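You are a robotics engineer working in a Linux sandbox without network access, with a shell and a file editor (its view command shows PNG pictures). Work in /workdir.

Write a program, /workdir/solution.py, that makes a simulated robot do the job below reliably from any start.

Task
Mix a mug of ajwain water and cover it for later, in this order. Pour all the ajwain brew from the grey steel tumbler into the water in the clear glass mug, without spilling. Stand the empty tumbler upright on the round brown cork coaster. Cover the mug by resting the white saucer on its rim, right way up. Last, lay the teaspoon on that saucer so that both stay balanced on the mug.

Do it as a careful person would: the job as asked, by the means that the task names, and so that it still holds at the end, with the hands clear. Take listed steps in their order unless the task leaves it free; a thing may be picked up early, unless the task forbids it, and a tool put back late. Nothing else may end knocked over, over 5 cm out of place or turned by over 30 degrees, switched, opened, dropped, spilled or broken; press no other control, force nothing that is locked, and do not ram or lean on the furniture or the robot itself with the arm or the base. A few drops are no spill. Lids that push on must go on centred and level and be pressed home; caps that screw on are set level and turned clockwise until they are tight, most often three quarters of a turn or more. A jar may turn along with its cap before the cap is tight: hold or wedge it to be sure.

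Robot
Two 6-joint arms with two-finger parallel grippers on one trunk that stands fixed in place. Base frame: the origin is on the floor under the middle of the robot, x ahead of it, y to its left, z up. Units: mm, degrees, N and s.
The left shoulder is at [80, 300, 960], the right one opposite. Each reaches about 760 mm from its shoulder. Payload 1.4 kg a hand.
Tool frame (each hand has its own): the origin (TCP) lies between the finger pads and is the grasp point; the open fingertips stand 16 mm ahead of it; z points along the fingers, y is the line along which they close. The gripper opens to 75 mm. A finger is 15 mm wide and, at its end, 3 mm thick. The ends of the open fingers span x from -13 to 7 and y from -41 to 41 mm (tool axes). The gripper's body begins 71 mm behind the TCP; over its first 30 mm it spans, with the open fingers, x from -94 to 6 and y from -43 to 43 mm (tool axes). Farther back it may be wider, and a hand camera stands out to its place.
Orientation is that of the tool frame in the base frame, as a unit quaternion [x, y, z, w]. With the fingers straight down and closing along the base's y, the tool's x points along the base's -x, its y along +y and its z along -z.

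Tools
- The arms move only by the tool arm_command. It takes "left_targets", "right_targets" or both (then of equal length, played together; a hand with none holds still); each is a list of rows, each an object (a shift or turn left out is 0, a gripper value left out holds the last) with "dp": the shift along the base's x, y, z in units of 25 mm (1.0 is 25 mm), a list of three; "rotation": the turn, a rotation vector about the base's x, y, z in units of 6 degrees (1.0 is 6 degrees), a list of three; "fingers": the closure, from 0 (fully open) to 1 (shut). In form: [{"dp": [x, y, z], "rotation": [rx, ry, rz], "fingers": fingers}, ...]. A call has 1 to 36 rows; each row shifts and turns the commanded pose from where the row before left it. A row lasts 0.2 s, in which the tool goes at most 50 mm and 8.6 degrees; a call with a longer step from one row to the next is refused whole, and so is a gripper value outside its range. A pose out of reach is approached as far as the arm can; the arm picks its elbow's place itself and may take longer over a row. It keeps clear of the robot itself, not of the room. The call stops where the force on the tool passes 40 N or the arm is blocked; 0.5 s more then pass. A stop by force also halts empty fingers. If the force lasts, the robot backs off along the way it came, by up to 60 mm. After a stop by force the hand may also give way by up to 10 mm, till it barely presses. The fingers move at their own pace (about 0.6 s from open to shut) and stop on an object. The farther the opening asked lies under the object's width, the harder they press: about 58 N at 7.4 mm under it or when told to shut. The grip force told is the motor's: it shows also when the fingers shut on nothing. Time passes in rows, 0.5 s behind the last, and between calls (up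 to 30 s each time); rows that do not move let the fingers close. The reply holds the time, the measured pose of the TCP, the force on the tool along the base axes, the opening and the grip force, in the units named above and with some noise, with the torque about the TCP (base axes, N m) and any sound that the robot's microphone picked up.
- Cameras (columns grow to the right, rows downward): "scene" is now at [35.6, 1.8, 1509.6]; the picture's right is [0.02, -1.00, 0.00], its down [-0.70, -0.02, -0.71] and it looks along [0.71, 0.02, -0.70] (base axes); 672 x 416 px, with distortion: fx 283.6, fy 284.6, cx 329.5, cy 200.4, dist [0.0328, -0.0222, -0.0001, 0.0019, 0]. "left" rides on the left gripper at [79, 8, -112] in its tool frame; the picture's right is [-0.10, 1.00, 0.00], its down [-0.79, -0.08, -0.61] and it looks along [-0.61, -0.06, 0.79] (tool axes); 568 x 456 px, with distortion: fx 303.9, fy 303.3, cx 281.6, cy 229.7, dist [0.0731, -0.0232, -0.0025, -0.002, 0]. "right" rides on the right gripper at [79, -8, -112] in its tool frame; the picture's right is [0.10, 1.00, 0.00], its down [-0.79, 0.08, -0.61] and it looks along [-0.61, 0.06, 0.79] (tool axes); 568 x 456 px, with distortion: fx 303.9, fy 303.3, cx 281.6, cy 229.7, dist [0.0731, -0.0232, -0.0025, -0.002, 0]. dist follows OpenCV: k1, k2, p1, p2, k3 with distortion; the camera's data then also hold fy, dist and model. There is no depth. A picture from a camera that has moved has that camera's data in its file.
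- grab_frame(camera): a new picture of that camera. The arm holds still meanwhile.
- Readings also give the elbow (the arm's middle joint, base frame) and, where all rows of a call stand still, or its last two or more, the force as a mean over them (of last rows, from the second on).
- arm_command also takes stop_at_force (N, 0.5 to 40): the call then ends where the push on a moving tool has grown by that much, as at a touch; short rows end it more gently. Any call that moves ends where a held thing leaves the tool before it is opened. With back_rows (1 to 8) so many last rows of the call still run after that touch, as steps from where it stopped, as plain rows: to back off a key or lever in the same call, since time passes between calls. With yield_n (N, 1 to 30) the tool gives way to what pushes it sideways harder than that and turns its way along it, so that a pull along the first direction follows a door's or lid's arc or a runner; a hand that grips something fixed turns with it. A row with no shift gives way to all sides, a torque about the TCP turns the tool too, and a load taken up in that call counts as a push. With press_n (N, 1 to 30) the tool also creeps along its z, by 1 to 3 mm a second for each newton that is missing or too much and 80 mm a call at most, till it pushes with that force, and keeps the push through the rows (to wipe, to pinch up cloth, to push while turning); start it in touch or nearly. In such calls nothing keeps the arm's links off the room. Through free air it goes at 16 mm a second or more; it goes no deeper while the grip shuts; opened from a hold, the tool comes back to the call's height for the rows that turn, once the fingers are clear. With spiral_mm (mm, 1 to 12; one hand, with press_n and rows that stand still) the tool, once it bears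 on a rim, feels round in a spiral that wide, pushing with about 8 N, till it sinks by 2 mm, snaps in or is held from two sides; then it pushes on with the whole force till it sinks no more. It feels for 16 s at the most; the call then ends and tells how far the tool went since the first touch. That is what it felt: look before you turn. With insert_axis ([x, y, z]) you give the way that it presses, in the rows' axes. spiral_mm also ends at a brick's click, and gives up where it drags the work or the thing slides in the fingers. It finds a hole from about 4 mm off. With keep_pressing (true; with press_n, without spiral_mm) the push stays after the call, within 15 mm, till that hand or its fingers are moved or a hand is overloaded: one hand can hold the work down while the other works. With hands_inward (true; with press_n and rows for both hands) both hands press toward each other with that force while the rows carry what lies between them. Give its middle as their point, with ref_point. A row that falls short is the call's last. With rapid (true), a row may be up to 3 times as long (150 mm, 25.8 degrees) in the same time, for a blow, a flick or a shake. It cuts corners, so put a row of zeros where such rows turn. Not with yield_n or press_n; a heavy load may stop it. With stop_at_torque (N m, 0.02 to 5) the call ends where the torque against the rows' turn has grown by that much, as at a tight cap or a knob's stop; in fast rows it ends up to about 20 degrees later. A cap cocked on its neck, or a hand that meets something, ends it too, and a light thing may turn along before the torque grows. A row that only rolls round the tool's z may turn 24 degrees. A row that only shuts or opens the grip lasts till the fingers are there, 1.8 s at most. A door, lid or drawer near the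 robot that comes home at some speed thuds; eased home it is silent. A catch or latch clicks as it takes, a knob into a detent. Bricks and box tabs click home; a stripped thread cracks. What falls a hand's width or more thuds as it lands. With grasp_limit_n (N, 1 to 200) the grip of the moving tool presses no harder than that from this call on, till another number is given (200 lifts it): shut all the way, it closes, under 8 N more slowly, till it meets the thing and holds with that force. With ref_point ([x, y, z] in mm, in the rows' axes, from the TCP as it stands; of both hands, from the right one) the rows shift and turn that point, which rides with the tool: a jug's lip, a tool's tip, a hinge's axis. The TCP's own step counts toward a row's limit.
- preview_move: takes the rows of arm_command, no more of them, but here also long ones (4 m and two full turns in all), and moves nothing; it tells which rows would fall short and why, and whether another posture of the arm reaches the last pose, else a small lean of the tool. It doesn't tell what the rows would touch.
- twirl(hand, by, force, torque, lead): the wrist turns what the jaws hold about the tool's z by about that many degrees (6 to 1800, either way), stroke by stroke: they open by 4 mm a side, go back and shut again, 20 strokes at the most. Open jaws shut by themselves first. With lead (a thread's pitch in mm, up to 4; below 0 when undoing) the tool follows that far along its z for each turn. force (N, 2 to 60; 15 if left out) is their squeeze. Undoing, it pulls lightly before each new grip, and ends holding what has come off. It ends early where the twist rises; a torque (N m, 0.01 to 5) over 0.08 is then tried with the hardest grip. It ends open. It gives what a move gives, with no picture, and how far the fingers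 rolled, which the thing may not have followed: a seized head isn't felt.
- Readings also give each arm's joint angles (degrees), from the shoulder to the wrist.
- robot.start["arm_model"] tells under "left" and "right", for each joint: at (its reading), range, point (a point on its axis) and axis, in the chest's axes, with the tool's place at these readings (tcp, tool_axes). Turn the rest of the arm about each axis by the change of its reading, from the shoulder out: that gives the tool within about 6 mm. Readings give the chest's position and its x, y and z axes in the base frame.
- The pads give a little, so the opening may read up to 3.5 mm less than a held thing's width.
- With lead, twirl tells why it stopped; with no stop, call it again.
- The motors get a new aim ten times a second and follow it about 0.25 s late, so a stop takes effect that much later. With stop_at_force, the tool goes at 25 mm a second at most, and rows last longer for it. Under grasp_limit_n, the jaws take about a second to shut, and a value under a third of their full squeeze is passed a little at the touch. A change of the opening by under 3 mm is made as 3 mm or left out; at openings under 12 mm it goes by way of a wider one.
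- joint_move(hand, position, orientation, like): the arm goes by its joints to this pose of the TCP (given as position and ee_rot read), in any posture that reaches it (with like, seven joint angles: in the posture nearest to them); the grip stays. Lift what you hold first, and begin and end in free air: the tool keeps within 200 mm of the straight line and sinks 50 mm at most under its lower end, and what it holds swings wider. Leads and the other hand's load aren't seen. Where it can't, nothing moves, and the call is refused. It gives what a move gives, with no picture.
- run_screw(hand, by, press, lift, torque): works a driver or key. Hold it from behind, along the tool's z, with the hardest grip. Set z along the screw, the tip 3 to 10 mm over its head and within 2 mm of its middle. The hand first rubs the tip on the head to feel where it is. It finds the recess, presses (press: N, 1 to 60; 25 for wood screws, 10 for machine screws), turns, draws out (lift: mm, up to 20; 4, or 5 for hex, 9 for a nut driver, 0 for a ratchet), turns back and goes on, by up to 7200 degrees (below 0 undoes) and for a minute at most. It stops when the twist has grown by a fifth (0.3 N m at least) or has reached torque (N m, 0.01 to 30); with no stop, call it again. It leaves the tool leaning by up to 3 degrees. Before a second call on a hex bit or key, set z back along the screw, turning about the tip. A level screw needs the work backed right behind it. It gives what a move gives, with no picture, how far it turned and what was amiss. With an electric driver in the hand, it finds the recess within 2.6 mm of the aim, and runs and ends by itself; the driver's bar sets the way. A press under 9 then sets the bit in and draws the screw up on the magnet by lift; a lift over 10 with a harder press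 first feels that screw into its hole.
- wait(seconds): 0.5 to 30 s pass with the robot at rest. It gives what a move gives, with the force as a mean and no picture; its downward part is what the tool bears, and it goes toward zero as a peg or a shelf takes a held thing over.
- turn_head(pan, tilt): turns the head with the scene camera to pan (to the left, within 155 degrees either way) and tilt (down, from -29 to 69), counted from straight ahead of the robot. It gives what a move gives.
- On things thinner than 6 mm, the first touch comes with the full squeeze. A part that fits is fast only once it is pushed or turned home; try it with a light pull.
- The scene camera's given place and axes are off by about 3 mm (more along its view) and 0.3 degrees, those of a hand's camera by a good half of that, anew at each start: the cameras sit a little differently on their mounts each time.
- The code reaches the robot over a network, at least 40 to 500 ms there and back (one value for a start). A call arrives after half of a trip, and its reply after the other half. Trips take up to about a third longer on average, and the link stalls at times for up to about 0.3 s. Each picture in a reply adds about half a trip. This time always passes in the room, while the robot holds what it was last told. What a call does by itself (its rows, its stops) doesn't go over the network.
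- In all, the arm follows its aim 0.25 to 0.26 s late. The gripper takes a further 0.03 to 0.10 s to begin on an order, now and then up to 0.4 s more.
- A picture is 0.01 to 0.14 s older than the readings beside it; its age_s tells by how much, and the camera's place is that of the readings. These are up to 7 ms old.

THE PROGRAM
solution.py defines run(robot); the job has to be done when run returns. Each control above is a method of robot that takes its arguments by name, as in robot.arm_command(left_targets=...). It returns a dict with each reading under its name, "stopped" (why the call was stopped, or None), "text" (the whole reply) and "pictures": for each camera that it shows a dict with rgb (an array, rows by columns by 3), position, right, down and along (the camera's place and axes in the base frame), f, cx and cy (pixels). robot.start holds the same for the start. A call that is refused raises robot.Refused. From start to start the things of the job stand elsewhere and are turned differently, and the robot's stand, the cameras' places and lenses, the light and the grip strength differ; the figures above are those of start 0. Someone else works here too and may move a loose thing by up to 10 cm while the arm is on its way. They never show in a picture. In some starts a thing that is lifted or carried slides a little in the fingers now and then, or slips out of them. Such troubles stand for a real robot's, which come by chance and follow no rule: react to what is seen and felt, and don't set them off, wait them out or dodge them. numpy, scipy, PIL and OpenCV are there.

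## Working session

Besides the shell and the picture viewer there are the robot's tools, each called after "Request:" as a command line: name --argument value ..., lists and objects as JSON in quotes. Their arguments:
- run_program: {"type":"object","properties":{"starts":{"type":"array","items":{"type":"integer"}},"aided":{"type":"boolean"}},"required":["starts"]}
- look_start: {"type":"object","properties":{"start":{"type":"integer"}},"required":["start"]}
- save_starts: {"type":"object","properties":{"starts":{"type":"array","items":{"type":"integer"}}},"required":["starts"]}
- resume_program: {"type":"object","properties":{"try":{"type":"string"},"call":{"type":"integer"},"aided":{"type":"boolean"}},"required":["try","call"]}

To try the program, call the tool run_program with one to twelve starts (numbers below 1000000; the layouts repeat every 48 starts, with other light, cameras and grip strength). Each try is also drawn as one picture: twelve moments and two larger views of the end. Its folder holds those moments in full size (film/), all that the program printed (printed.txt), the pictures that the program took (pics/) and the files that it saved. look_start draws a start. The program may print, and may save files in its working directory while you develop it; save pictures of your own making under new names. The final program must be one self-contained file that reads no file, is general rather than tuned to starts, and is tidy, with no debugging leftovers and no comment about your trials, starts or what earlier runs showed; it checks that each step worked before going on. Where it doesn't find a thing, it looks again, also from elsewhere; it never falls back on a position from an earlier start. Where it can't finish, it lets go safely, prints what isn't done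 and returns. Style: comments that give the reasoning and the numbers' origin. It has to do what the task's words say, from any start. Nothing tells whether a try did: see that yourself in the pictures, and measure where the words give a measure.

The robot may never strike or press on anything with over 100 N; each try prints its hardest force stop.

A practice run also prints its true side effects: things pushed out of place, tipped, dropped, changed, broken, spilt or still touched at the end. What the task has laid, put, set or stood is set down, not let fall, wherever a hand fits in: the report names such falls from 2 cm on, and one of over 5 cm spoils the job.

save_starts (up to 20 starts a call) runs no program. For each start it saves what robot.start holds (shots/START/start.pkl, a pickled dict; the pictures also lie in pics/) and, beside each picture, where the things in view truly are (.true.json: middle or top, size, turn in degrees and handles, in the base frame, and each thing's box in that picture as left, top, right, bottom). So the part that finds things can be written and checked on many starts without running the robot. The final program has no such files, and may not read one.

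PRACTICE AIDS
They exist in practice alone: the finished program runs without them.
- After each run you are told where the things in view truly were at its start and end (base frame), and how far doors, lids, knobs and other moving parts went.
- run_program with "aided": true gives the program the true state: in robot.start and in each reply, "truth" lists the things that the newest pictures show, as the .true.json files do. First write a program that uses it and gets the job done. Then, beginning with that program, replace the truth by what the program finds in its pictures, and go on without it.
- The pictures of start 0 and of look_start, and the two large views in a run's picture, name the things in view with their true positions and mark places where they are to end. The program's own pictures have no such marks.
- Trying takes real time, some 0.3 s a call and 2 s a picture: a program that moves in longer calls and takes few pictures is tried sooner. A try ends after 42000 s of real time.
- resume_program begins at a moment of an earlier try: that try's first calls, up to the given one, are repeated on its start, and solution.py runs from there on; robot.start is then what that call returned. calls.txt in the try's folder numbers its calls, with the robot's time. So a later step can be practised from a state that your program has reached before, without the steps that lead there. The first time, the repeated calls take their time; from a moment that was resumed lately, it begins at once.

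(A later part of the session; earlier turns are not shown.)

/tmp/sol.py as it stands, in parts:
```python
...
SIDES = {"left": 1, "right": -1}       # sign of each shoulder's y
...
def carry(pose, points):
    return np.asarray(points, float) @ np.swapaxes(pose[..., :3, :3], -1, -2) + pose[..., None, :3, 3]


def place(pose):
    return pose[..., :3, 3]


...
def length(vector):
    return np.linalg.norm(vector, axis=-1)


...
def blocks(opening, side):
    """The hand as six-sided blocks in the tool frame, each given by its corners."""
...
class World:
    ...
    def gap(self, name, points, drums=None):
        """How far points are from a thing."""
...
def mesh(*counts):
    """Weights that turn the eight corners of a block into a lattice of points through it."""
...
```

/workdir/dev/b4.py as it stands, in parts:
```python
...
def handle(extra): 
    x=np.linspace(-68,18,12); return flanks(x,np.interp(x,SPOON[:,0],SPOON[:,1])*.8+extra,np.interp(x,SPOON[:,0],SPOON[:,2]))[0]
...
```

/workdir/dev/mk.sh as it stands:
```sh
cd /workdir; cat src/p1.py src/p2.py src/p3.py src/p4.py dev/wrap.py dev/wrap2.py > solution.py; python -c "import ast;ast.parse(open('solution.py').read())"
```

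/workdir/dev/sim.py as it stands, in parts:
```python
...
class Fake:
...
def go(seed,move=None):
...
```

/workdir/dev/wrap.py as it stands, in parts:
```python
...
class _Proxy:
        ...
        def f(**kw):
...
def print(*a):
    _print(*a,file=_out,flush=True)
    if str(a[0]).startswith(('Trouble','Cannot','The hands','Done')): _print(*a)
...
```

```bash
cd /workdir; cat src/p2.py
```

```text
# ---------------------------------------------------------------- what things look like

# Each thing's frame stands on its foot; the teaspoon's x runs from handle to bowl. For keeping clear
# and for what hides what, a thing is a few upright drums: (place along x, radius, bottom, top).
DRUMS = {
    "saucer": [(0, 75, 13, 20), (0, 50, 0, 13)],
    "coaster": [(0, 50, 0, 6)],
    "tumbler": [(0, 38, 40, 93), (0, 30, 0, 40)],
    "mug": [(0, 39, 0, 90)],
    "teaspoon": [(x, 12, 0, 14) for x in range(-66, 20, 17)] + [(42, 17, 0, 15), (58, 17, 0, 15)],
}
HEIGHT = {name: drums[0][3] for name, drums in DRUMS.items()}
DISH = [30, 75, 76], [5, 19, -50]                     # radii and heights of the saucer's upper side
TUMBLER_WALL = [6, 82, 88, 93], [28.2, 33.1, 34.5, 37.5]     # heights and radii
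SEATS = {"coaster": (45, 6), "mug": (35, 89), "saucer": (75, 10)}     # radius and level of what each can bear


def hull(name):
    """Points that enclose a thing."""
    return np.vstack([arc(radius, z, count=16) + [x, 0, 0] for x, radius, bottom, top in DRUMS[name]
                      for z in np.linspace(bottom, top, 2 + top // 40)])


def walls(radius, low, high, count, x=0.0):
    return np.array([[x, side * radius, z] for side in (1, -1) for z in np.linspace(low, high, count)])


def spoon_bowl(half_length, half_width):
    return arc(1, 8, count=12) * [half_length, half_width, 1] + [50, 0, 0]


def spoon_handle(beside):
    """Both edges of the handle, which narrows and arches up toward the bowl, or lines beside them."""
    x = np.linspace(-68, 18, 12)
    y, z = np.interp(x, [-68, 5], [4.4, 2]) + beside, np.interp(x, [-68, -45, 5], [3, 5, 13])
    return np.vstack([np.column_stack([x, side * y, z]) for side in (1, -1)])


# What tells each thing from the dark worktop: (weight, channel, full contrast, points, points, ...).
# The first points must outshine the others, one by one. For round things x points away from the eye.
PROBES = {
    "saucer": [(0.6, GREY, 1.0, arc(69, 18, count=20), arc(82, 19, count=20)),
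               (0.4, GREY, 1.0, arc(30, 6, count=10), arc(88, 19, count=10))],
    "coaster": [(0.5, WARMTH, 0.35, arc(44, 6, count=20), arc(57, 4, count=20)),
                (0.3, GREY, 0.8, arc(44, 6, count=20), arc(57, 4, count=20)),
                (0.2, WARMTH, 0.35, arc(20, 6, count=8), arc(62, 4, count=8))],
    # The steel wall mirrors the worktop, but the flared lip shines: broad beyond, as a thin line in front.
    "tumbler": [(0.3, SHINE, 0.7, arc(35.5, 91, -90, 90, 12), arc(25, 91, -90, 90, 12)),
                (0.2, SHINE, 0.5, arc(35.5, 91, -90, 90, 12), arc(46, 91, -90, 90, 12)),
                (0.5, SHINE, 0.5, *[arc(radius, 93, 90, 270, 12) for radius in (36, 27, 45)])],
    # Glass and water are a shade lighter than the worktop, most of all at the thick foot.
    "mug": [(0.4, GREY, 0.5, arc(34, 4, 100, 260, 12), arc(45, 0, 100, 260, 12)),
            (0.3, GREY, 0.4, walls(35, 12, 75, 5), walls(45, 12, 75, 5)),
            (0.2, GREY, 0.4, arc(18, 25, count=10), arc(70, 25, count=10)),
            (0.1, GREY, 0.15, arc(37, 90, -80, 80, 10), arc(47, 90, -80, 80, 10))],
    # The bowl always mirrors something bright; the handle may be light or dark, but has edges.
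    "teaspoon": [(0.4, GREY, 0.7, spoon_bowl(11, 7), spoon_bowl(34, 24), spoon_bowl(-34, -24)),
                 (0.15, EDGINESS, 0.08, spoon_bowl(20, 13), spoon_bowl(36, 28), spoon_bowl(-36, -28)),
                 (0.45, EDGINESS, 0.05, spoon_handle(0), spoon_handle(11), spoon_handle(11) * [1, -1, 1])],
    "handle": [(1.0, EDGINESS, 0.05, spoon_handle(0), spoon_handle(11), spoon_handle(11) * [1, -1, 1])],
    "bright spot": [(1.0, GREY, 0.8, arc(7, 8, count=12), arc(30, 5, count=12), arc(-30, 5, count=12))],
}
# The least score of a thing in plain view. Other things in a kitchen stay below it or fail the outline.
LEAST_SCORE = {"saucer": 0.7, "coaster": 0.5, "tumbler": 0.45, "mug": 0.62, "teaspoon": 0.62}


def looks(name, eye):
    """How a thing's edges show from a place in its frame: from low down, they do not stand against the worktop."""
    low = name != "saucer" and eye[2] - HEIGHT[name] < 0.25 * length(eye[:2])
    return name + " side" * int(low)


def outline(kind, eye):
    """The edges of a round thing that show from a place in its frame: points, outward, along."""
    def ring(radius, height, start=-180, end=180, count=72):
        return (arc(radius, height, start, end, count), arc(1, 0, start, end, count),
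                arc(1, 0, start + 90, end + 90, count))

    def sides(low_radius, high_radius):
        """Where the sight lines graze the wall."""
        radius = np.tile(np.linspace(low_radius, high_radius, 16), 2)
        grazed = np.arcsin(radius / max(length(eye[:2]), 45))
        points = walls(1, 6, 82, 16)
        points[:, 0], points[:, 1] = -radius * np.sin(grazed), points[:, 1] * radius * np.cos(grazed)
        return points, walls(1, 0, 0, 16), walls(0, 1, 1, 16)

    def rim(radius, height, near):
        """The near or the far part of a ring."""
        return ring(radius, height, 100, 260, 20) if near else ring(radius, height, -80, 80, 20)

    if kind == "saucer":
        edges = [ring(74.9, 18.8)]
    elif kind == "coaster":
        edges = [ring(49.7, 5.7, -90, 90, 36), ring(49.7, 1.0, 90, 270, 36)]
    elif kind == "coaster side":
        edges = [ring(49.7, 5.7)]
    elif kind == "tumbler":
        edges = [ring(38.0, 93.0)]
    elif kind == "tumbler side":
        edges = [rim(26.5, 0.2, eye[2] > 0), rim(37.5, 93.3, eye[2] < 93), sides(28.2, 33.1)]
        if eye[2] < -12:                             # its underside shows, and mirrors other things than its wall
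            edges.append(ring(26.5, 0.3, 125, 235, 14))
    else:
        edges = [ring(38.0, 1.5, 105, 255, 30), rim(38.8, 89.5, eye[2] < 90), sides(38.5, 38.5)]
    return [carry(turn("z", bearing(-eye)), np.vstack(part)) for part in zip(*edges)]


def blocks(opening, side):
    """The hand as six-sided blocks in the tool frame, each given by its corners."""
    def block(*faces):
        return [[x, y, z] for xs, ys, z in faces for x in xs for y in ys]

    parts = [block(((-94, 6), (-50, 50), -71), ((-94, 6), (-50, 50), -101)),                     # body
             block(*[((-94, 6), (-5 * side, 50 * side), z) for z in (-62, -71)]),                # a finger's rack
             block(((-80, -8), (-36, 36), -101), ((-80, -8), (-36, 36), -200)),                  # wrist
             block(*[((0, x), (8 * side - 13, 8 * side + 13), z) for x, z in ((92, -106), (108, -134))])]   # camera
    for sign in (1, -1):                             # a finger is a wedge that flares at its root
        tip, waist, root = [((x, 7), sign * (opening / 2 + np.array([0, thick])), z)
                            for x, thick, z in ((-6, 3, 16), (-50, 19, -48), (-94, 25, -70))]
        parts += [block(tip, waist), block(waist, root)]
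    return np.array(parts, float)


def beyond_pads(points):
    """How far points in the tool frame lie beyond the fingers' slanting upper edges: see blocks."""
    return (points - [-6, 0, 16]) @ [-0.82, 0, 0.57]


# ---------------------------------------------------------------- where everything is

class World:
    """One Kalman filter over all that is unknown: the errors of both arms and of the scene camera,
    and the pose of each thing. Every picture refines them together, by the outlines that it shows."""

    ARM_MEAN = [0] * 6 + [0.04, 0.15, 0.15, 0.8] + [0, 0, 0, 0, -0.5] + [0] * 6
    # Joint zeros, sag rates, mount shift and tilt (see Chain), then the hand camera's seat.
    ARM_SPREAD = [1, 1.2, 1.8, 3, 2, 3, 0.02, 0.07, 0.15, 0.25, 14, 7, 7, 0.6, 0.6] + [1.7] * 3 + [0.18] * 3
    SCENE_SPREAD = [3, 3, 5, 0.3, 0.3, 0.3]
    PLAY = [0.5] * 3 + [0.12] * 3                    # what the arm model leaves unexplained in one picture

    def __init__(self, start):
        names = ["scene", "play", *DRUMS]
        self.slots = {"left": np.arange(21), "right": np.arange(21, 42), "blur": np.array([42])}
        self.slots.update({name: 43 + 6 * k + np.arange(6) for k, name in enumerate(names)})
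        size = 43 + 6 * len(names)
        self.state, self.cov = np.zeros(size), np.zeros((size, size))
        self.reset("scene", self.SCENE_SPREAD)
        self.chain, self.posture, self.joints, self.opening, self.load, self.seat = {}, {}, {}, {}, {}, {}
        for hand in SIDES:
            self.reset(hand, self.ARM_SPREAD, self.ARM_MEAN)
            self.chain[hand] = Chain(start["arm_model"][hand], np.array(start["chest position"]))
            self.seat[hand] = inverse(read_pose(start, hand)) @ Picture(hand, start["pictures"][hand]).pose
            self.load[hand] = 0.0
        self.last_opening = OPEN                     # when a held thing was taken or last seen in the fingers
        self.lost = False                            # whether the last look for it there has failed
        self.evidence = 0.0                          # how many points of its outline speak for the last fit
        self.edge = 300.0                            # the x at which the worktop begins; at first the least
        self.anchor, self.holder = {}, {}            # a known thing's pose, in the room or in its holder
        self.read(start)

    def read(self, reply):
        for hand in SIDES:
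            if hand + "_position" in reply:
                self.posture[hand] = self.chain[hand].solve(read_pose(reply, hand))[0]
                self.joints[hand], self.opening[hand] = reply[hand + "_joint angles"], reply[hand + "_grip_width"]

    def reset(self, key, spread, mean=0.0):
        slots = self.slots[key]
        self.state[slots] = mean
        self.cov[slots] = self.cov[:, slots] = 0
        self.cov[slots, slots] = np.square(spread)

    def put(self, name, pose, spread, holder=None):
        """Takes a thing to be at this pose in the room; from now on it rides with its holder. The
        spread is along and about the holder's axes, or else its own."""
        self.anchor[name] = inverse(self.tool(holder)) @ pose if holder else pose
        self.holder[name] = holder
        if holder:
            self.last_opening, self.lost = self.opening[holder], False
        self.reset(name, spread)

    def part(self, key, state=None):
        return (self.state if state is None else state)[..., self.slots[key]]

    def tool(self, hand, state=None):
        return self.chain[hand].true_pose(self.posture[hand], self.part(hand, state), self.load[hand])

    def grip(self, name, state=None):
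        """A held thing's pose in the tool frame."""
        return nudge(self.part(name, state)) @ self.anchor[name]

    def pose(self, name, state=None):
        if self.holder[name]:
            return self.tool(self.holder[name], state) @ self.grip(name, state)
        return self.anchor[name] @ nudge(self.part(name, state))

    def offset(self, name, base):
        """How far one thing stands beside another, along x and y."""
        return (place(self.pose(name)) - place(self.pose(base)))[:2]

    def release(self, name):
        """Takes a thing that has left the hand to rest on whatever is right under it."""
        pose = self.pose(name)
        levels = [place(self.pose(base))[2] + height for base, (radius, height) in SEATS.items()
                  if base != name and length(self.offset(name, base)) < radius]
        self.load[self.holder[name]] = 0.0
        self.stand(name, shift(*place(pose)[:2], max([COUNTER, *levels])) @ turn("z", bearing(pose[:3, 0])))

    def stand(self, name, pose):
        """Takes a thing to rest at about this pose. Unless it leans or is up on the mug, it is quite level."""
        if name != "teaspoon":                       # a round thing always counts as facing ahead
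            pose = pose @ turn("z", -bearing(pose[:3, 0]))
        level = place(pose)[2] < COUNTER + 20 and lean(pose) < 5
        self.put(name, pose, [5, 5, 0.3, 0.1, 0.1, 0] if level else [5, 5, 1, 3, 3, 0])

    def eye(self, picture, state=None):
        if picture.camera == "scene":
            return picture.pose @ nudge(self.part("scene", state))
        seat = self.seat[picture.camera] @ nudge(self.part(picture.camera, state)[..., 15:])
        return self.tool(picture.camera, state) @ seat @ nudge(self.part("play", state))

    def body(self, hand, posture, opening):
        """Corners of the blocks of a hand and its arm, for one posture or a stack of them."""
        chain, error = self.chain[hand], self.part(hand)
        frames = chain.frames(posture + chain.bend(posture, error, self.load[hand]))
        links = [[[x, y, z] for x in (0, span) for y in (-33, 33) for z in (-33, 33)] for span in chain.links[1:]]
        parts = [(frames[6], block) for block in blocks(opening, SIDES[hand])] + list(zip(frames[1:4], links))
        return np.stack([carry(chain.footing(error) @ frame, block) for frame, block in parts], -3)

    def gap(self, name, points, drums=None):
        """How far points are from a thing."""
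        local = carry(inverse(self.pose(name)), points)
        gaps = []
        for x, radius, bottom, top in drums or DRUMS[name]:
            out = np.hypot(local[..., 0] - x, local[..., 1]) - radius
            up = np.maximum(local[..., 2] - top, bottom - local[..., 2])
            gaps.append(np.hypot(np.maximum(out, 0), np.maximum(up, 0)) + np.minimum(np.maximum(out, up), 0))
        return np.min(gaps, 0)

    # ------------------------------------------------------------ pictures

    def develop(self, camera, data):
        """A picture, with the part of it marked that the arms leave free."""
        picture = Picture(camera, data)
        self.reset("play", self.PLAY)
        picture.free = np.ones(picture.rgb.shape[:2], np.uint8)
        to_camera = inverse(self.eye(picture))
        for hand in SIDES:
            for corners in carry(to_camera, self.body(hand, self.posture[hand], self.opening[hand])):
                if corners[:, 2].min() > 5:
                    cv2.fillConvexPoly(picture.free, cv2.convexHull(picture.pixels(corners).astype(np.int32)), 0)
        doubt = 13 if camera == "scene" else 3       # a hand's own fingers show just where they are expected
        picture.free = cv2.erode(picture.free, np.ones((doubt, doubt))).astype(np.float32)
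        return picture

    def visible(self, picture, name, points):
        """Which points in the room show in the picture, unhidden by arms and other things."""
        eye = self.eye(picture)
        pixels = picture.pixels(carry(inverse(eye), points))
        shows = picture.inside(pixels, 6) & (sample(picture.free, pixels) > 0.5)
        sight = place(eye) - points
        reach = np.minimum(np.arange(8, 300, 8)[:, None], length(sight)) / length(sight)
        for other in self.anchor:
            if other not in (name, "teaspoon"):      # that is too thin to hide anything
                shows &= self.gap(other, points + reach[..., None] * sight).min(0) > 0
< truncated lines 268-290 >
...) < least:
            return None

        # First the outline is tried all over the three ways in which it is most in doubt.
        rows = (slopes * normals).sum(-1).T[shows]
        variances, modes = (part[..., -3:] for part in np.linalg.eigh(rows @ self.cov @ rows.T))
        ways = (self.cov @ rows.T @ modes / np.sqrt(variances)).T
        swings = np.sqrt(2 * variances / len(rows))  # pixels that the outline moves for one spread
        width = np.clip(0.3 * length(swings), 1.5, 5)
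        counts = np.minimum(np.round(4.5 * swings / width), 14)
        trials = np.column_stack(grid(*[np.arange(-count, count + 1) * 3.5 / (count + 0.3) for count in counts]))
        spots = pixels[shows] + np.tensordot(trials @ ways, slopes[:, shows], 1)
        steps = picture.contrast(kind, spots - width * normals[shows], spots + width * normals[shows])
        state = self.state + trials[np.argmax(np.clip(steps, -0.3, 1).mean(1) - 0.004 * length(trials) ** 2)] @ ways

        # Then each point is drawn to the strongest edge across it, within a shrinking range.
        for reach in np.maximum(2.5 * width * 0.65 ** np.arange(6), 2.0):
            points, pixels, normals, slopes = self.project(picture, name, kind, state)
            shows = self.visible(picture, name, carry(self.eye(picture) @ inverse(self.eye(picture, state))
                                                      @ self.pose(name, state), points))
            offsets = np.arange(-reach, reach + 0.1, 0.25)
            spots = pixels[:, None] + normals[:, None] * offsets[:, None]
            steps = picture.contrast(kind, spots - normals[:, None], spots + normals[:, None])
            steps *= sample(picture.free, spots)     # the edge of a finger is not the thing's
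            best = steps.argmax(1)
            miss = offsets[best]
            found = shows & (steps.max(1) > 0.2) & (best > 0) & (best < len(offsets) - 1)
            weights = found / (1 + (2 * miss / reach) ** 4)
            rows = (slopes * normals).sum(-1).T
            pull = self.cov @ rows.T * weights
            damping = np.eye(len(state)) + pull @ rows
            miss_before = miss + rows @ (state - self.state)
            state = self.state + np.linalg.solve(damping, pull @ miss_before)
        if shows.mean() < least:
            return None
        moved = rows @ (state - self.state)
        surprise = (weights * moved) @ (miss_before - moved)     # the correction in spreads, squared
        share = (found & (np.abs(miss) < 1.3)).sum() / shows.sum()
        if share < (0.8 if length(swings) > 25 else 0.65) or surprise > 40:      # a wide search also finds look-alikes
            return 0
        self.state, self.cov = state, np.linalg.solve(damping, self.cov)
        self.evidence = (share - 0.5) * shows.sum()  # by chance, half of the points may find an edge
        return share

    def feel(self, name):
        """The tumbler tapers and its lip flares, so the opening tells how it can sit between the pads."""
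        if name != "tumbler":
            return
        wall = np.vstack([arc(np.interp(z, *TUMBLER_WALL), z, count=72) for z in range(9, 94, 3)])
        state, slots = self.state, self.slots[name]
        for _ in range(4):
            points = carry(self.grip(name, state + 0.5 * np.vstack([0 * state, np.eye(len(state))[slots]])), wall)
            free = np.maximum(np.maximum(beyond_pads(points), points[..., 2] - 16), 0)
            widths = (points[..., 1] - free).max(1) + (-points[..., 1] - free).max(1)
            slopes = (widths[1:] - widths[0]) / 0.5
            pull = self.cov[:, slots] @ slopes
            gain = pull / (slopes @ pull[slots] + 1.5 ** 2)      # the pads' give leaves about so much in doubt
            miss = self.opening[self.holder[name]] - widths[0]
            state = self.state + gain * (miss + slopes @ (state - self.state)[slots])
        self.state, self.cov = state, self.cov - np.outer(gain, pull)

    def fit_in_hand(self, picture, name, spread):
        """Follows a held thing. If its outline fits poorly where it was, tries the ways in which it may
        have slid and swivelled between the pads. Tells what check does."""
        hand, last, slots = self.holder[name], self.grip(name), self.slots[name]
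        # The tumbler cannot move much while the opening stays the same, but for the pads' creep.
        steady = name == "tumbler" and not self.lost and -0.55 < self.opening[hand] - self.last_opening < 0.15
        self.cov[slots, slots] += np.square(spread) * (0.03 if steady else 1)
        before = copy.deepcopy(self)
        self.feel(name)
        share = self.check(picture, name)
        if share is not None and share <= (0 if steady else 0.8):
            to_beat = 16 if steady else self.evidence + 3 if share else 6    # true fits have about 16, false ones 7
            by_lip = self.opening[hand] > 67.5       # then the tumbler's wall has room to swing from pad to pad
            x, z, swivel, swing = grid([0, 10, -10, 20], [0, 10, -10], [0, 12, -12, 24, 36],
                                       [0, 8, -8] if by_lip else [0])
            seats = shift(x, 0, z + 12) @ turn("y", swivel) @ shift(0, 0, -12) @ last      # about the fingertips
            for seat in seats @ shift(0, 0, 90) @ turn("x", swing) @ shift(0, 0, -90):
                trial = copy.deepcopy(before)
                trial.put(name, self.tool(hand) @ seat, spread, hand)
                trial.feel(name)
                fits = trial.fit(picture, name)
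                # Of so many trials some fit by chance, so the farther it would have slid, the better it has to fit.
                merit = trial.evidence - 0.12 * length(step_of(trial.grip(name) @ inverse(last)))
                if fits and merit > to_beat:
                    self.state, self.cov, self.anchor = trial.state, trial.cov, trial.anchor
                    share, to_beat = fits, merit
        self.lost = share == 0
        if not self.lost:
            self.last_opening = self.opening[hand]
        return share

    def match(self, picture, name, poses, probes, enough=1.0):
        """How well a thing would explain the picture at each of many poses, from -1 to 1. A full score
        needs this share of the probes to be in view."""
        seen = (inverse(self.eye(picture)) @ poses).astype(np.float32)
        free = picture.free.copy()
        for other in set(self.anchor) - {name, "teaspoon"}:      # what shows another thing says nothing of this
            under = place(self.pose(other))[2] + HEIGHT[other] < place(poses)[0, 2] + 10
            corners = carry(inverse(self.eye(picture)) @ self.pose(other), hull(other))
            if not under and corners[:, 2].min() > 5:
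                cv2.fillConvexPoly(free, cv2.convexHull(picture.pixels(corners).astype(np.int32)), 0)
        score = share = 0
        for weight, channel, full, inner, *outers in probes:
            pixels = picture.pixels(np.stack([carry(seen, points) for points in (inner, *outers)]))
            values = sample(picture.channels[channel], pixels)
            usable = (sample(free, pixels) * picture.inside(pixels)).min(0)
            score += weight * (np.clip((values[0] - values[1:]).min(0) / full, -1, 1) * usable).mean(-1)
            share += weight * usable.mean(-1)
        return score / np.maximum(share, enough)

    def spoon_near(self, picture, pose):
        """The best pose of the teaspoon near a given one, and its score."""
        for size in (1.0, 0.3):
            x, y, yaw = grid(*[np.linspace(-10, 10, 9) * size] * 3)
            poses = pose @ shift(x, y) @ turn("z", yaw)
            scores = self.match(picture, "teaspoon", poses, PROBES["teaspoon"], enough=0.65)
            good = np.maximum(scores - scores.max() + 0.04, 0)       # the peak is flat: take its middle
            pose = pose @ shift(*np.average([x, y], 1, good)) @ turn("z", np.average(yaw, 0, good))
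        return pose, scores.max()

    def check(self, picture, name):
        """Like fit, for any thing."""
        if name != "teaspoon":
            return self.fit(picture, name)
        points = carry(self.pose(name), np.vstack([spoon_handle(4), spoon_bowl(28, 20)]))
        sight = place(self.eye(picture)) - place(self.pose(name))
        if (points[:, 2].mean() > COUNTER + 20 or self.holder[name] or sight[2] < 0.42 * length(sight)
                or self.visible(picture, name, points).mean() < 0.8):
            return None                              # it only stands out on the worktop, and seen from above
        # The bowl alone scores well, so the handle has to prove itself against every other way round it.
        x, y, yaw = grid([0, -4, 4], [0, -4, 4], np.arange(0, 360, 3))
        poses = self.spoon_near(picture, self.pose(name))[0] @ shift(50 + x, y) @ turn("z", yaw) @ shift(-50)
        handles = self.match(picture, name, poses, PROBES["handle"], enough=0.6)
        # From afar the handle's end glints like a bowl, so the whole is also tried end for end.
        pose, score = max((self.spoon_near(picture, poses[handles.argmax()] @ turn("z", way)) for way in (0, 180)),
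                          key=lambda trial: trial[1])
        if min(score, handles.max()) < 0.58:
            return 0
        self.stand(name, pose)
        return score

    def find(self, picture, name, anywhere=False):
        """Searches for a thing about where it last was, or on all the worktop within reach."""
        x, y = grid(np.arange(328, 900, 4), np.arange(-600, 600, 4))     # from the worktop's front edge on
        near = np.hypot(x - 60, np.abs(y) - 300) < (680 if name == "teaspoon" else 830)
        if name in self.anchor:                      # others move it by 10 cm; the teaspoon's bowl is 5 cm off
            last = place(self.pose(name))
            about = length(np.column_stack([x, y]) - last[:2]) < 170
            if (name != "teaspoon" and last[2] > COUNTER + 3
                    and self.find_among(picture, name, shift(x[about], y[about], last[2]))):
                return True
            if name == "tumbler" and "coaster" in self.anchor and length(self.offset(name, "coaster")) < 76:
                if self.find_on_cork(picture):
                    return True
                out, around = grid(np.arange(48, 76, 4), np.arange(0.0, 360, 4))     # half on it, it leans out
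                ring = turn("z", around) @ shift(out, 0, 4) @ turn("y", 9.0) @ turn("z", -around)
                if self.find_among(picture, name, shift(*place(self.pose("coaster"))) @ ring):
                    return True
            near = near if anywhere else about
        return self.find_among(picture, name, shift(x[near], y[near], COUNTER))

    def find_among(self, picture, name, spots):
        """Scores a thing at these places, and takes the best one at which its outline fits as well."""
        poses = spots @ turn("z", bearing(place(spots) - place(self.eye(picture))))
        if name == "teaspoon":                       # try it every way round about the likeliest bowls
            bowls = np.argsort(-self.match(picture, name, poses, PROBES["bright spot"]))[:300]
            poses = (poses[bowls, None] @ turn("z", np.arange(0.0, 360, 4)) @ shift(-50)).reshape(-1, 4, 4)
        scores = self.match(picture, name, poses, PROBES[name])
        before = copy.deepcopy((self.state, self.cov, self.anchor, self.holder))
        while scores.max() > LEAST_SCORE[name]:
            best = poses[scores.argmax()]
            self.stand(name, best)
            if self.check(picture, name):
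                return True
            scores[length(place(poses) - place(best)) < 40] = 0
        self.state, self.cov, self.anchor, self.holder = before
        return False

    def find_on_cork(self, picture):
        """The tumbler's lip does not always stand out. Well on the coaster, it is also told by the cork it hides."""
        coaster, eye = at(self.pose("coaster")), self.eye(picture)
        cork = carry(coaster, np.vstack([arc(radius, 7, count=radius) for radius in range(4, 48, 4)]))
        shows = self.visible(picture, "tumbler", cork)
        if shows.mean() < 0.6:
            return False
        cork, sight = cork[shows], place(eye) - cork[shows]
        red = sample(picture.rgb, picture.pixels(carry(inverse(eye), cork)))[:, 0]
        x, y = grid(*[np.arange(-40, 41, 2)] * 2)
        spots, up = coaster @ shift(x, y, 6), np.arange(0, 90, 6)[:, None]
        rays = cork + up[..., None] * sight / sight[:, 2:]
        crossed = length(rays[..., :2] - place(spots)[:, None, None, :2]) < 27.5 + 0.07 * up      # its tapered wall
        shade = (crossed * np.interp(up, [0, 30], [0.65, 1])).max(1)     # low down, the wall mirrors the cork
        shade, dark = shade - shade.mean(1, keepdims=True), red.mean() - red
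        scores = shade @ dark / (length(shade) * length(dark) + 1e-6)
        best = scores.argmax()
        print("cork", scores[best].round(2), x[best], y[best])  # DEV
        # A bare coaster scores 0.6 at most. Farther out the foot may overhang, and the cork cannot tell how far.
        found = scores[best] > 0.8 and np.hypot(x, y)[best] < 32
        if found:
            self.stand("tumbler", spots[best])
        return found

    def colours(self, picture, name, points):
        """The logarithms of red, green and blue at those points of a thing that are in view."""
        points = carry(self.pose(name), points)
        pixels = picture.pixels(carry(inverse(self.eye(picture)), points))
        return sample(picture.log, pixels)[self.visible(picture, name, points)]

    def water_colour(self, picture):
        """The hue of the water in the mug, as two colour differences; not numbers if it is hidden."""
        colours = self.colours(picture, "mug", np.vstack([arc(22, z, count=12) for z in (25, 35, 45)]))
        return np.median(np.diff(colours), 0) if len(colours) > 8 else np.full(2, np.nan)

    def find_edge(self, picture):
        """Finds where the worktop begins. From the nearest thing toward the robot, its grey gives way to the
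        hue of the cupboards. Its front face, 30 mm high, looks like 25 mm more of it."""
        nearest = min(place(self.pose(name))[0] for name in DRUMS)
        out = np.arange(nearest + 60, 200, -4)
        rows = place(shift(out[:, None], np.arange(-200, 201, 20), COUNTER))
        pixels = picture.pixels(carry(inverse(self.eye(picture)), rows.reshape(-1, 3))).reshape(len(out), -1, 2)
        hues = np.median(np.diff(sample(picture.log, pixels)), 1)
        self.edge = min(out[np.argmax(length(hues - hues[0]) > 0.15)] + 25, nearest - 20)

    def dark_share(self, picture):
        """The share of the saucer's dish that something darker than its white covers."""
        dish = np.vstack([arc(radius, np.interp(radius, *DISH), count=2 * radius) for radius in range(3, 64, 3)])
        grey = self.colours(picture, "saucer", dish).mean(1)
        return (grey < np.median(grey) - 0.12).sum() / len(dish) if len(grey) else 0.0
```

```bash
cd /workdir; cat dev/sim.py; cat dev/lib.py | head -40; cat dev/wrap.py dev/wrap2.py; sed -n 1,140p src/p1.py
```

```text
"""offline: perfect arms, no pictures; exercises the planning on the saved layouts"""
import lib; from lib import *
import traceback
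class Fake:
    class Refused(Exception): pass
    def __init__(s,start): s.start=start; s.cmd={h:read_pose(start,h) for h in SIDES}; s.w={h:75. for h in SIDES}; s.rows=0; s.calls=0; s.want=None; s.handle=None; s.near=(99,None); s.job=None; s.minx={}
    def rep(s):
        r={'stopped':None}
        for h in SIDES: r[h+'_position']=place(s.cmd[h]); r[h+'_ee_rot']=Rotation.from_matrix(s.cmd[h][:3,:3]).as_quat(); r[h+'_grip_width']=s.w[h]; r[h+'_joint angles']=0
        return r
    def arm_command(s,left_targets=None,right_targets=None,**k):
        h='left' if left_targets else 'right'; rows=left_targets or right_targets; assert len(rows)<=36,len(rows); s.calls+=1; s.rows+=len(rows)
        for row in rows:
            dp=25*np.array(row.get('dp',[0,0,0])); ro=6*np.array(row.get('rotation',[0,0,0])); assert length(dp)<50 and length(ro)<8.6,(dp,ro)
            p=place(s.cmd[h])+dp; s.cmd[h]=nudge(np.r_[0,0,0,ro])@s.cmd[h]; s.cmd[h][:3,3]=p
            if s.handle is not None and length((place(s.cmd[h])-s.handle[0])[:2])<260:
                pts=carry(s.cmd[h],(mesh(6,4,6)@blocks(s.w[h],SIDES[h])).reshape(-1,3)); g=length(pts[:,None]-s.handle).min()-5
                if g<s.near[0]: s.near=(g,s.want)
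            if s.job is not None and s.job.arms[h].held:
                n=s.job.arms[h].held; x=place(s.cmd[h]@s.job.world.grip(n))[0]; s.minx[n]=min(s.minx.get(n,999),x)
            if 'fingers' in row: s.w[h]=75*(1-row['fingers']) or {'tumbler':64.5,'saucer':3,'teaspoon':6}[s.want]
        return s.rep()
    def wait(s,**k): return s.rep()
    def joint_move(s,**k): return s.rep()
    def turn_head(s,**k): return s.rep()
lib.ATTEMPTS=1
Arm.STICTION=Arm.STICTION*0; Arm.SOFTNESS=Arm.SOFTNESS*0
_bring=Job.bring; _sd=Job.set_down; _pick=Job.pick; _hover=Job.hover
_rake=Job.rake
def go(seed,move=None):
    d,T=shot(seed); f=Fake(d); out=[]
    if move: move(T)
    m=[t for t in json.load(open(f'/workdir/shots/{seed}/pics/000_scene.true.json'))['things'] if t['name']=='glass mug'][0]
    f.handle=carry(T['mug']@turn('z',m['yaw']),[[r,0,z] for r,z in ((45,75),(55,75),(62,68),(64,58),(64,48),(62,38),(55,30),(45,26))])
    def look(self,camera,sought=(),anywhere=False):
        for name in sought:
            if name not in self.world.anchor: self.world.stand(name,T[name])
        return {n:True for n in DRUMS}
    door=[t['centre'][0] for t in json.load(open(f'/workdir/shots/{seed}/pics/000_scene.true.json'))['things'] if 'counter cupboard' in t['name']]
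    World.find_edge=lambda w,p: setattr(w,'edge',door[0]-41 if door else 383 if seed==7 else 333)
    Job.look=look; Job.check_grip=lambda *a:None; Job.picture=lambda *a:None; World.water_colour=lambda *a:np.full(2,np.nan); World.dark_share=lambda *a:1
    def pick(self,arm,name,grip):
        f.job=self; f.want=name; g=np.argmin([abs(g-grip).sum() for g,_ in grips(name)]); out.append('%s:%s%d'%(name[:3],arm.hand[0].upper(),g)); return _pick(self,arm,name,grip)
    Job.pick=pick
    def rk(self):
        f.want='teaspoon'; _rake(self); out.append('RAKE>%s'%place(self.world.pose('teaspoon'))[:2].round())
    Job.rake=rk
    lib.print=lambda *a: out.append('%.0f%s'%(a[2],'r' if a[4] else '')) if a[0]=='fetch' else a[0]=='tint' or out.append(' '.join(map(str,a)))
    def sd(self,arm,pose):
        n=arm.held; b={'tumbler':'coaster','saucer':'mug','teaspoon':'saucer'}[n]; q,sl=arm.solve(self.tool_for(arm,pose)); off=length((place(pose)-place(self.world.pose(b)))[:2])
        if n!='saucer': out.append('[off %.0f lean %.0f sl %.0f gap %.0f]'%(off,lean(pose),sl,arm.gaps(q[None],opening=JAWS[n],skip=[b,'mug'][:1+(n=='teaspoon')])[0,2:].min()))
        return _sd(self,arm,pose)
    def br(self,name,goals,*a,**k):
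        arm,goal=_bring(self,name,goals,*a,**k)
        if lean(goal[-1])>90:
            lips=self.world.grip(name)@turn('z',bearing(-goal[-1][2,:2]))@shift(37,0,93); beyond=(place(lips)-[-6,0,16])@[-.82,0,.57]
            out.append('<spin %.0f wet %.0f el %.0f>'%(abs(bearing(-goal[-1][2,:2])),beyond,arm.solve(self.tool_for(arm,goal))[0][:,2].min()))
        return arm,goal
    Job.bring=br
    Job.set_down=sd; World.dark_share=lambda w,p:float(place(w.pose('teaspoon'))[2]>950)
    t=time.time()
    try: run(f)
    except Exception as e: out.append('FAIL '+repr(e)+' @'+'>'.join(fr.name for fr in traceback.extract_tb(e.__traceback__)[2:]))
    print(seed,'%.0fs'%(time.time()-t),f.rows//5,' '.join(out),'HANDLE %.0f %s'%f.near if f.near[0]<15 else '','x',' '.join('%.0f(%+.0f)'%(v,v-place(T[n])[0]) for n,v in f.minx.items()),flush=True)
if __name__=='__main__':
    for s in eval(sys.argv[1]): go(s)
import sys,pickle,time,json,glob,os
src=''.join(open(f'/workdir/src/p{i}.py').read() for i in (1,2,3,4) if os.path.exists(f'/workdir/src/p{i}.py'))
open('/tmp/sol.py','w').write(src)
exec(compile(src,'/tmp/sol.py','exec'))
np.set_printoptions(precision=2,suppress=True,linewidth=200)
TN={'saucer':'saucer','coaster':'coaster','tumbler':'steel tumbler','mug':'rim of the glass mug','teaspoon':'teaspoon'}
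def truth(lst):
    T={t['name']:t for t in lst}; o={}
    for n,k in TN.items():
        if k in T:
            c=T[k].get('centre') or T[k]['top']; z=T[k]['foot_top_z'][0] if 'foot_top_z' in T[k] else c[2]-90
            o[n]=shift(c[0],c[1],z)@turn('z',T[k]['yaw'] if n=='teaspoon' else 0)
    return o
def shot(s):
    return pickle.load(open(f'/workdir/shots/{s}/start.pkl','rb')), truth(json.load(open(f'/workdir/shots/{s}/pics/000_scene.true.json'))['things'])
def draw(w,pic,names=None,z=1):
    im=np.clip(255*(pic.rgb[...,::-1]/255)**.7,0,255).astype(np.uint8); im[pic.free<.5]//=2; im[...,0][pic.free<.5]+=30
    im=cv2.resize(im,None,fx=z,fy=z,interpolation=cv2.INTER_CUBIC)
    for n in names or w.anchor:
        if n=='teaspoon': pts=np.vstack([spoon_handle(0),spoon_bowl(24,16)]); px=pic.pixels(carry(inverse(w.eye(pic))@w.pose(n),pts))
        else: pts,px,_,_=w.project(pic,n,looks(n,place(inverse(w.pose(n))@w.eye(pic))),w.state)
        v=w.visible(pic,n,carry(w.pose(n),pts))
        for p,k in zip(px,v):
            if abs(p).max()<2000: cv2.circle(im,tuple(int(round((a+.5)*z-.5)) for a in p),1,(0,255,0) if k else (0,0,255),-1)
    return im
def mosaic(ims,n,out='/workdir/dev/t.png'):
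    h=max(i.shape[0] for i in ims);w=max(i.shape[1] for i in ims)
    ims=[cv2.copyMakeBorder(i,0,h-i.shape[0],0,w-i.shape[1],0) for i in ims]
    while len(ims)%n: ims.append(np.zeros_like(ims[0]))
    cv2.imwrite(out,np.vstack([np.hstack(ims[i:i+n]) for i in range(0,len(ims),n)]))
def load(run):
    """start and calls of a run, with pictures put back"""
    if not os.path.isdir(run): run=sorted(glob.glob('/workdir/runs/'+run+'*'))[0]
    s,log=pickle.load(open(run+'/log.pkl','rb')); files=sorted((f for f in glob.glob(run+'/pics/*.png') if not os.path.basename(f).startswith('000')),key=lambda f:int(os.path.basename(f).split('_')[0]))
    for k,kw,r in log:
        if k=='grab_frame':
            f=files.pop(0); assert f.endswith(kw['camera']+'.png'),f
            r['pictures'][kw['camera']]['rgb']=cv2.imread(f)[...,::-1]; r['file']=os.path.basename(f)[:-4]
    return s,log
def frames(run,names=('saucer','coaster','tumbler','mug')):


# ---- development wrapper
import pickle as _pk, traceback as _tb
np.set_printoptions(precision=1, suppress=True, linewidth=200)
_TN={'saucer':'saucer','coaster':'coaster','tumbler':'steel tumbler','mug':'rim of the glass mug','teaspoon':'teaspoon'}
class _Proxy:
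    def __init__(s, r): s.r=r; s.start=r.start; s.Refused=r.Refused; s.log=[]; s.truth=r.start.get('truth',[]); s.clock=0
    def __getattr__(s, k):
        def f(**kw):
            try: rep=getattr(s.r,k)(**kw)
            except s.r.Refused as e:
                s.log.append((k,kw,('refused',str(e)))); print('REFUSED',k,e); raise
            small={a:b for a,b in rep.items() if a!='pictures'}
            small['pictures']={c:{a:b for a,b in p.items() if a!='rgb'} for c,p in rep.get('pictures',{}).items()}
            s.log.append((k,kw,small)); s.clock=rep.get('clock',s.clock)
            if rep.get('truth'): s.truth=rep['truth']
            extra=[l for l in rep['text'].split('\n') if l.split(':')[0] not in rep and l.strip() and l!='taken']
            if rep['stopped'] or extra: print('   [%d] %s stopped=%s %s'%(len(s.log),k,rep['stopped'],' / '.join(extra)[:300]))
            return rep
        return f
def tr(robot,name):
    for t in robot.truth:
        if t['name']==_TN[name]: return 'true %s tilt %s yaw %s'%(np.array(t.get('centre') or t.get('top')).astype(int),t.get('tilt'),t.get('yaw'))+str({k:v for k,v in t.items() if k not in('name','centre','top','size','yaw','tilt','foot_top_z','box','handles')} or '')
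    return name+' not in truth'
_run=run
_out=open('dev.txt','w'); _print=print
def print(*a):
    _print(*a,file=_out,flush=True)
    if str(a[0]).startswith(('Trouble','Cannot','The hands','Done')): _print(*a)
def run(robot):
    p=_Proxy(robot)
    try: _run(p)
    except Exception: print(_tb.format_exc()); _print(_tb.format_exc()[-200:])
    _pk.dump((robot.start,p.log),open('log.pkl','wb'))
def _note(arm, what, name=None, tool=None):
    job=_J[0]; r=job.robot; w=job.world; name=name or arm.held or _J[1]
    if r.truth: r.grab_frame(camera=arm.hand)
    e=''
    if tool is not None:
        e=step_of(arm.pose@inverse(tool)); e[:3]=place(arm.pose)-place(tool); e='err %s'%e
    est=''
    if name in w.anchor: P=w.pose(name); est='%s %.0f'%(place(P@shift(0,0,HEIGHT[name]/2)),lean(P))+(' yaw %.0f'%bearing(P[:3,0]) if name=='teaspoon' else '')
    print('%4d #%d %-7s %s %s w %.1f | est %s | %s'%(r.clock,len(r.log),what,arm.hand[0],e,arm.opening,est,tr(r,name) if r.truth and name else ''))
_J=[None,None]
def _wrap(cls,name,after=None,before=None):
    f=getattr(cls,name)
    def g(self,*a,**k):
        if before: before(self,*a,**k)
        out=f(self,*a,**k)
        if after: after(self,*a,**k)
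        return out
    setattr(cls,name,g)
_wrap(Job,'__init__',lambda s,r: _J.__setitem__(0,s))
def _pk0(s,arm,name,grip):
    _J[1]=name; print('PICK',name,arm.hand,np.argmin([abs(g-grip).sum() for g,_ in grips(name)]))
_wrap(Job,'pick',before=_pk0)
_wrap(Arm,'fingers',lambda s,o,**k: (o==0 or s.world.anchor and _J[1] and length(place(s.pose)-place(s.world.pose(_J[1])))<110) and _note(s,'jaws%d'%o))
_wrap(Arm,'line',lambda s,p,*a: _J[1] and _note(s,'line',None,p))
_wrap(Arm,'settle',lambda s,p,w=0,**k: w<4 and _note(s,'settle',None,p))
_wrap(Job,'set_down',before=lambda s,arm,p: print('SET',arm.held,place(p),'lean %.0f'%lean(p),'pitch %.0f'%(lean(s.tool_for(arm,p))-90)))
_look=Job.look
def _look2(self,camera,sought=(),anywhere=False):
    w=self.world; q={}; chk=w.check; fnd=w.find
    def check(p,n):
        r=chk(p,n)
        if r is not None and n not in q: q[n]='%s%s%s'%(n[:3],'+' if r else '-','%.2f'%r if 0<r<.75 else '')
        return r
    def find(p,n,a=False):
        q.setdefault(n,''); b=n in w.anchor and place(w.pose(n)); r=fnd(p,n,a); q[n]+=' find-%s%s'%(n[:3],('=%s'%(place(w.pose(n))-b)[:2] if b is not False else '!') if r else '?'); return r
    w.check=check; w.find=find
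    try: out=_look(self,camera,sought,anywhere)
    finally: del w.check, w.find
    o='     #%d %-5s %s'%(len(self.robot.log),camera,' '.join(q.values()))
    for n in w.anchor:
        if w.holder[n]==camera and out[n]: o+=' d%s'%w.part(n)
    last=self.__dict__.setdefault('_t',{})
    for t in self.robot.truth:
        n=[n for n in _TN if _TN[n]==t['name']]
        if not n: continue
        c=np.array(t.get('centre') or t['top'])
        if n[0] in last and length(c-last[n[0]])>2 and not w.holder.get(n[0]): o+=' MOVED %s %s'%(n[0],c-last[n[0]])
        last[n[0]]=c
        if w.holder.get(n[0]): del last[n[0]]
    print(o); return out
Job.look=_look2
_ds=World.dark_share
def _ds2(w,p):
    v=_ds(w,p); print('dark %.3f'%v); return v
World.dark_share=_ds2
_dev=World.develop; _snap={}
def _develop(w,camera,data):
    _snap[len(_J[0].robot.log)]=(camera,copy.deepcopy({k:getattr(w,k) for k in ('state','cov','posture','opening','load','anchor','holder')})); return _dev(w,camera,data)
World.develop=_develop
_run2=run
def run(robot):
    _run2(robot); _pk.dump(_snap,open('snap.pkl','wb'))
_cg=Job.check_grip
def _cg2(self,arm):
    w=self.world; n=arm.held; b=w.grip(n); _sh=_cg(self,arm); d=step_of(w.grip(n)@inverse(b)); o=''
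    if n=='tumbler':
        g=inverse(w.grip(n)); tip=carry(g,[[0,0,16]])[0]; dirn=g[:2,2]/length(g[:2,2]); o='d%.0f h%.0f p%.0f'%(tip[:2]@dirn,tip[2],lean(g)-90)
    if n!='teaspoon': print('     #%d grip  %s w%.1f %s %s lean %.0f'%(len(self.robot.log),n[:3],arm.opening,'LOST' if _sh==0 else d.round(),o,lean(w.pose(n))))
    return _sh
Job.check_grip=_cg2
_wc=World.water_colour
def _wc2(w,p):
    v=_wc(w,p); print('water %.2f %.2f'%tuple(v)); return v
World.water_colour=_wc2
# ---- fault injection (dev only)
_FAULT=None
if _FAULT=='saucer':
    _sd0=Job.set_down
    def _sd1(self,arm,pose,done=[]):
        if arm.held=='saucer' and not done: done.append(1); pose=shift(8,6,0)@pose
        return _sd0(self,arm,pose)
    Job.set_down=_sd1
_rk=Job.rake; _raked=[]
def _rk2(self):
    w=self.world; _J[1]='teaspoon'; a=w.pose('teaspoon'); _rk(self); b=w.pose('teaspoon')
    print('RAKE',place(a)[:2],'%.0f'%bearing(a[:3,0]),'->',place(b)[:2],'%.0f'%bearing(b[:3,0]),'edge %.0f'%w.edge)
    if place(b)[0]<place(a)[0]-20 and self.can_take is not None: _raked.append(1)
Job.rake=_rk2
if _FAULT=='rake':
    _ft=Job.fetch
    def _ft2(self,name,*a,**k):
        for _ in range(2):
            if name=='teaspoon' and not _raked and not self.world.holder[name]:
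                try: self.rake()
                except Trouble as t: print('forced rake:',t); _raked.append(0)
        return _ft(self,name,*a,**k)
    Job.fetch=_ft2
_cal=Job.calibrate
def _cal2(self,arm):
    print('CALIBRATE',arm.hand); _cal(self,arm)
Job.calibrate=_cal2
if _FAULT=='calib':
    _sv=Job.survey; _dv=World.develop; _once=[]
    def _sv2(self):
        _sv(self); w=self.world; w.state[w.slots['right'][[0,4]]]+=[2.0,1.5]; print('POISONED')
    Job.survey=_sv2
    _lk=Job.look
    def _lk2(self,camera,*a,**k):
        out=_lk(self,camera,*a,**k)
        if camera=='left' and not _once: _once.append(1); w=self.world; w.state[w.slots['left'][[0,3]]]+=[3.0,4]; print('FALSE FIRST FIT')
        return out
    Job.look=_lk2
"""Pours the brew into the mug, stands the tumbler on the coaster, covers the mug and lays the teaspoon on top.

The arms' readings are off by millimetres and degrees, and the cameras give no depth. So one filter (World)
fits the things' known outlines in every picture, and estimates from that both where the things are and how
the arms truly stand. Arm moves a hand to true poses, clear of everything. Job weighs every hand and grip
against the arms' reach, and looks before and after each move that matters.

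The gripper's sizes, the limits of a row and the cameras' errors are those of the robot's description. The
things' sizes and looks, the worktop's height and the hand's outline are measured in calibrated pictures, and
the joints' friction and softness on the arm. Costs only rank choices: 1 is about a millimetre off the ideal.
"""
import collections
import contextlib
import copy
import itertools

import cv2
import numpy as np
from scipy.spatial import KDTree
from scipy.spatial.transform import Rotation

# Units: mm, degrees, N. Poses are 4x4 matrices; most helpers take whole stacks of them.
COUNTER = 910.0                        # height of the worktop
SIDES = {"left": 1, "right": -1}       # sign of each shoulder's y
OPEN = 75.0                            # the gripper's full opening
GREY, WARMTH, EDGINESS, SHINE = range(4)     # the channels of a Picture


class Trouble(Exception):
    """A step cannot be carried out, or did not work."""


# ---------------------------------------------------------------- geometry

def shift(x=0.0, y=0.0, z=0.0):
    x, y, z = np.broadcast_arrays(x, y, z)
    pose = np.broadcast_to(np.eye(4), x.shape + (4, 4)).copy()
    pose[..., :3, 3] = np.stack([x, y, z], -1)
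    return pose


def turn(axis, degrees):
    i, j = {"x": (1, 2), "y": (2, 0), "z": (0, 1)}[axis]
    angle = np.radians(degrees)
    pose = shift(0 * angle)
    pose[..., i, i] = pose[..., j, j] = np.cos(angle)
    pose[..., j, i], pose[..., i, j] = np.sin(angle), -np.sin(angle)
    return pose


def nudge(step):
    """The pose that is a shift (first three numbers) and a rotation vector (last three)."""
    step = np.asarray(step, float)
    pose = shift(step[..., 0], step[..., 1], step[..., 2])
    pose[..., :3, :3] = Rotation.from_rotvec(step[..., 3:6], degrees=True).as_matrix()
    return pose


def step_of(pose):
    """The inverse of nudge."""
    return np.concatenate([place(pose), Rotation.from_matrix(pose[..., :3, :3]).as_rotvec(degrees=True)], -1)


def inverse(pose):
    return np.linalg.inv(pose)


def carry(pose, points):
    return np.asarray(points, float) @ np.swapaxes(pose[..., :3, :3], -1, -2) + pose[..., None, :3, 3]


def place(pose):
    return pose[..., :3, 3]


def at(pose):
    """The upright pose at the same place."""
    return shift(*place(pose))


def lean(pose):
    """Angle of the pose's z axis from the vertical."""
    return np.degrees(np.arccos(np.clip(pose[..., 2, 2], -1, 1)))


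def bearing(vector):
    return np.degrees(np.arctan2(vector[..., 1], vector[..., 0]))


def wrap(degrees):
    return (degrees + 180) % 360 - 180


def length(vector):
    return np.linalg.norm(vector, axis=-1)


def grid(*axes):
    """Every combination of the given values, as one flat array for each axis."""
    return [a.ravel().astype(float) for a in np.meshgrid(*axes, indexing="ij")]


def arc(radius, height, start=-180, end=180, count=48):
    angle = np.radians(start + (end - start) * (np.arange(count) + 0.5) / count)
    return np.column_stack([radius * np.cos(angle), radius * np.sin(angle), np.full(count, float(height))])


def aim(heading, pitch, roll=0.0):
    """Tool orientation: fingers along the heading, pitched below the horizontal. At roll 0 they
    close sideways and the hand camera hangs underneath."""
    return turn("z", heading) @ turn("y", pitch) @ turn("x", roll) @ turn("y", 90.0)


def read_pose(reply, hand):
    pose = shift(*reply[hand + "_position"])
    pose[:3, :3] = Rotation.from_quat(reply[hand + "_ee_rot"]).as_matrix()
    return pose


class Picture:
    """One frame with its lens. The pose is the one given with it, errors included."""

    def __init__(self, camera, data):
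        self.camera = camera
        self.rgb = cv2.GaussianBlur(np.asarray(data["rgb"], np.float32), (0, 0), 0.7)
        self.pose = shift(*data["position"])
        axes = np.column_stack([data["right"], data["down"], data["along"]])
        self.pose[:3, :3] = Rotation.from_matrix(axes).as_matrix()
        self.focal = np.array([data["f"], data["fy"]], float)
        self.centre = np.array([data["cx"], data["cy"]], float)
        self.dist = np.array(data["dist"], float)
        self.size = np.array(self.rgb.shape[1::-1])
        self.log = log = np.log(self.rgb + 10)       # logarithms: the same contrast in any light
        edginess = cv2.GaussianBlur(np.hypot(*np.gradient(log, axis=(0, 1))).max(2), (0, 0), 0.8)
        grey, warmth = log.mean(2), log[..., 0] - log[..., 2]
        # Cork is as bright as the tumbler's lip, but warmer by 0.5: this dims it to the worktop's grey.
        dimmed = grey - 3 * np.maximum(warmth - np.median(warmth) - 0.1, 0)
        self.channels = [grey, warmth, edginess, np.maximum(dimmed, np.minimum(grey, np.percentile(grey, 25)))]

    def contrast(self, kind, inner, outer):
```

```bash
cd /workdir; cp solution.py final_v18.py; diff -r src src_v18 && echo same; cd dev; cat > sim4.py <<'E'
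"""offline: true gaps to the mug's body and handle, by phase"""
import sim; from sim import *
import inspect
ac=Fake.arm_command
TR={}
def cmd(s,left_targets=None,right_targets=None,**k):
    h='left' if left_targets else 'right'; rows=left_targets or right_targets
    who='>'.join([f.function for f in inspect.stack(0)[1:] if f.filename=='/tmp/sol.py' and f.function in ('park','let_go','set_down','hover','confirm','pick','push_tumbler','stand_tumbler','pour','cover_mug','lay_teaspoon','survey','in_place')][::-1])
    for row in rows:
        r=ac(s,**{h+'_targets':[row]})
        if length((place(s.cmd[h])-s.handle[0])[:2])<280:
            pts=carry(s.cmd[h],(mesh(6,4,6)@blocks(s.w[h],SIDES[h])).reshape(-1,3))
            g=length(pts[:,None]-s.handle).min()-5
            w=s.job.world if s.job else None
            b=w.gap('mug',pts).min() if w else 99
            z=w.gap('mug',pts,[(0,70,0,78)]).min() if w else 99
            o=TR.setdefault(who,[99,99,99]); TR[who]=[min(o[0],g),min(o[1],b),min(o[2],z)]
    return r
Fake.arm_command=cmd
if __name__=='__main__':
    for s in eval(sys.argv[1]):
        TR.clear(); go(s)
        for k,v in TR.items():
            if v[2]<5 and 'cover' not in k: print('      %-45s handle %.0f body %.0f zone %.0f'%(k,*v),flush=True)
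E
(python sim4.py "[30,34,40]+list(range(0,24))" > s4a.txt 2>&1 &) ; (python sim4.py "[s for s in range(24,48) if s not in (30,34,40)]" > s4b.txt 2>&1 &); sh mk.sh; sleep 45; cat s4a.txt
```

```text
same
```

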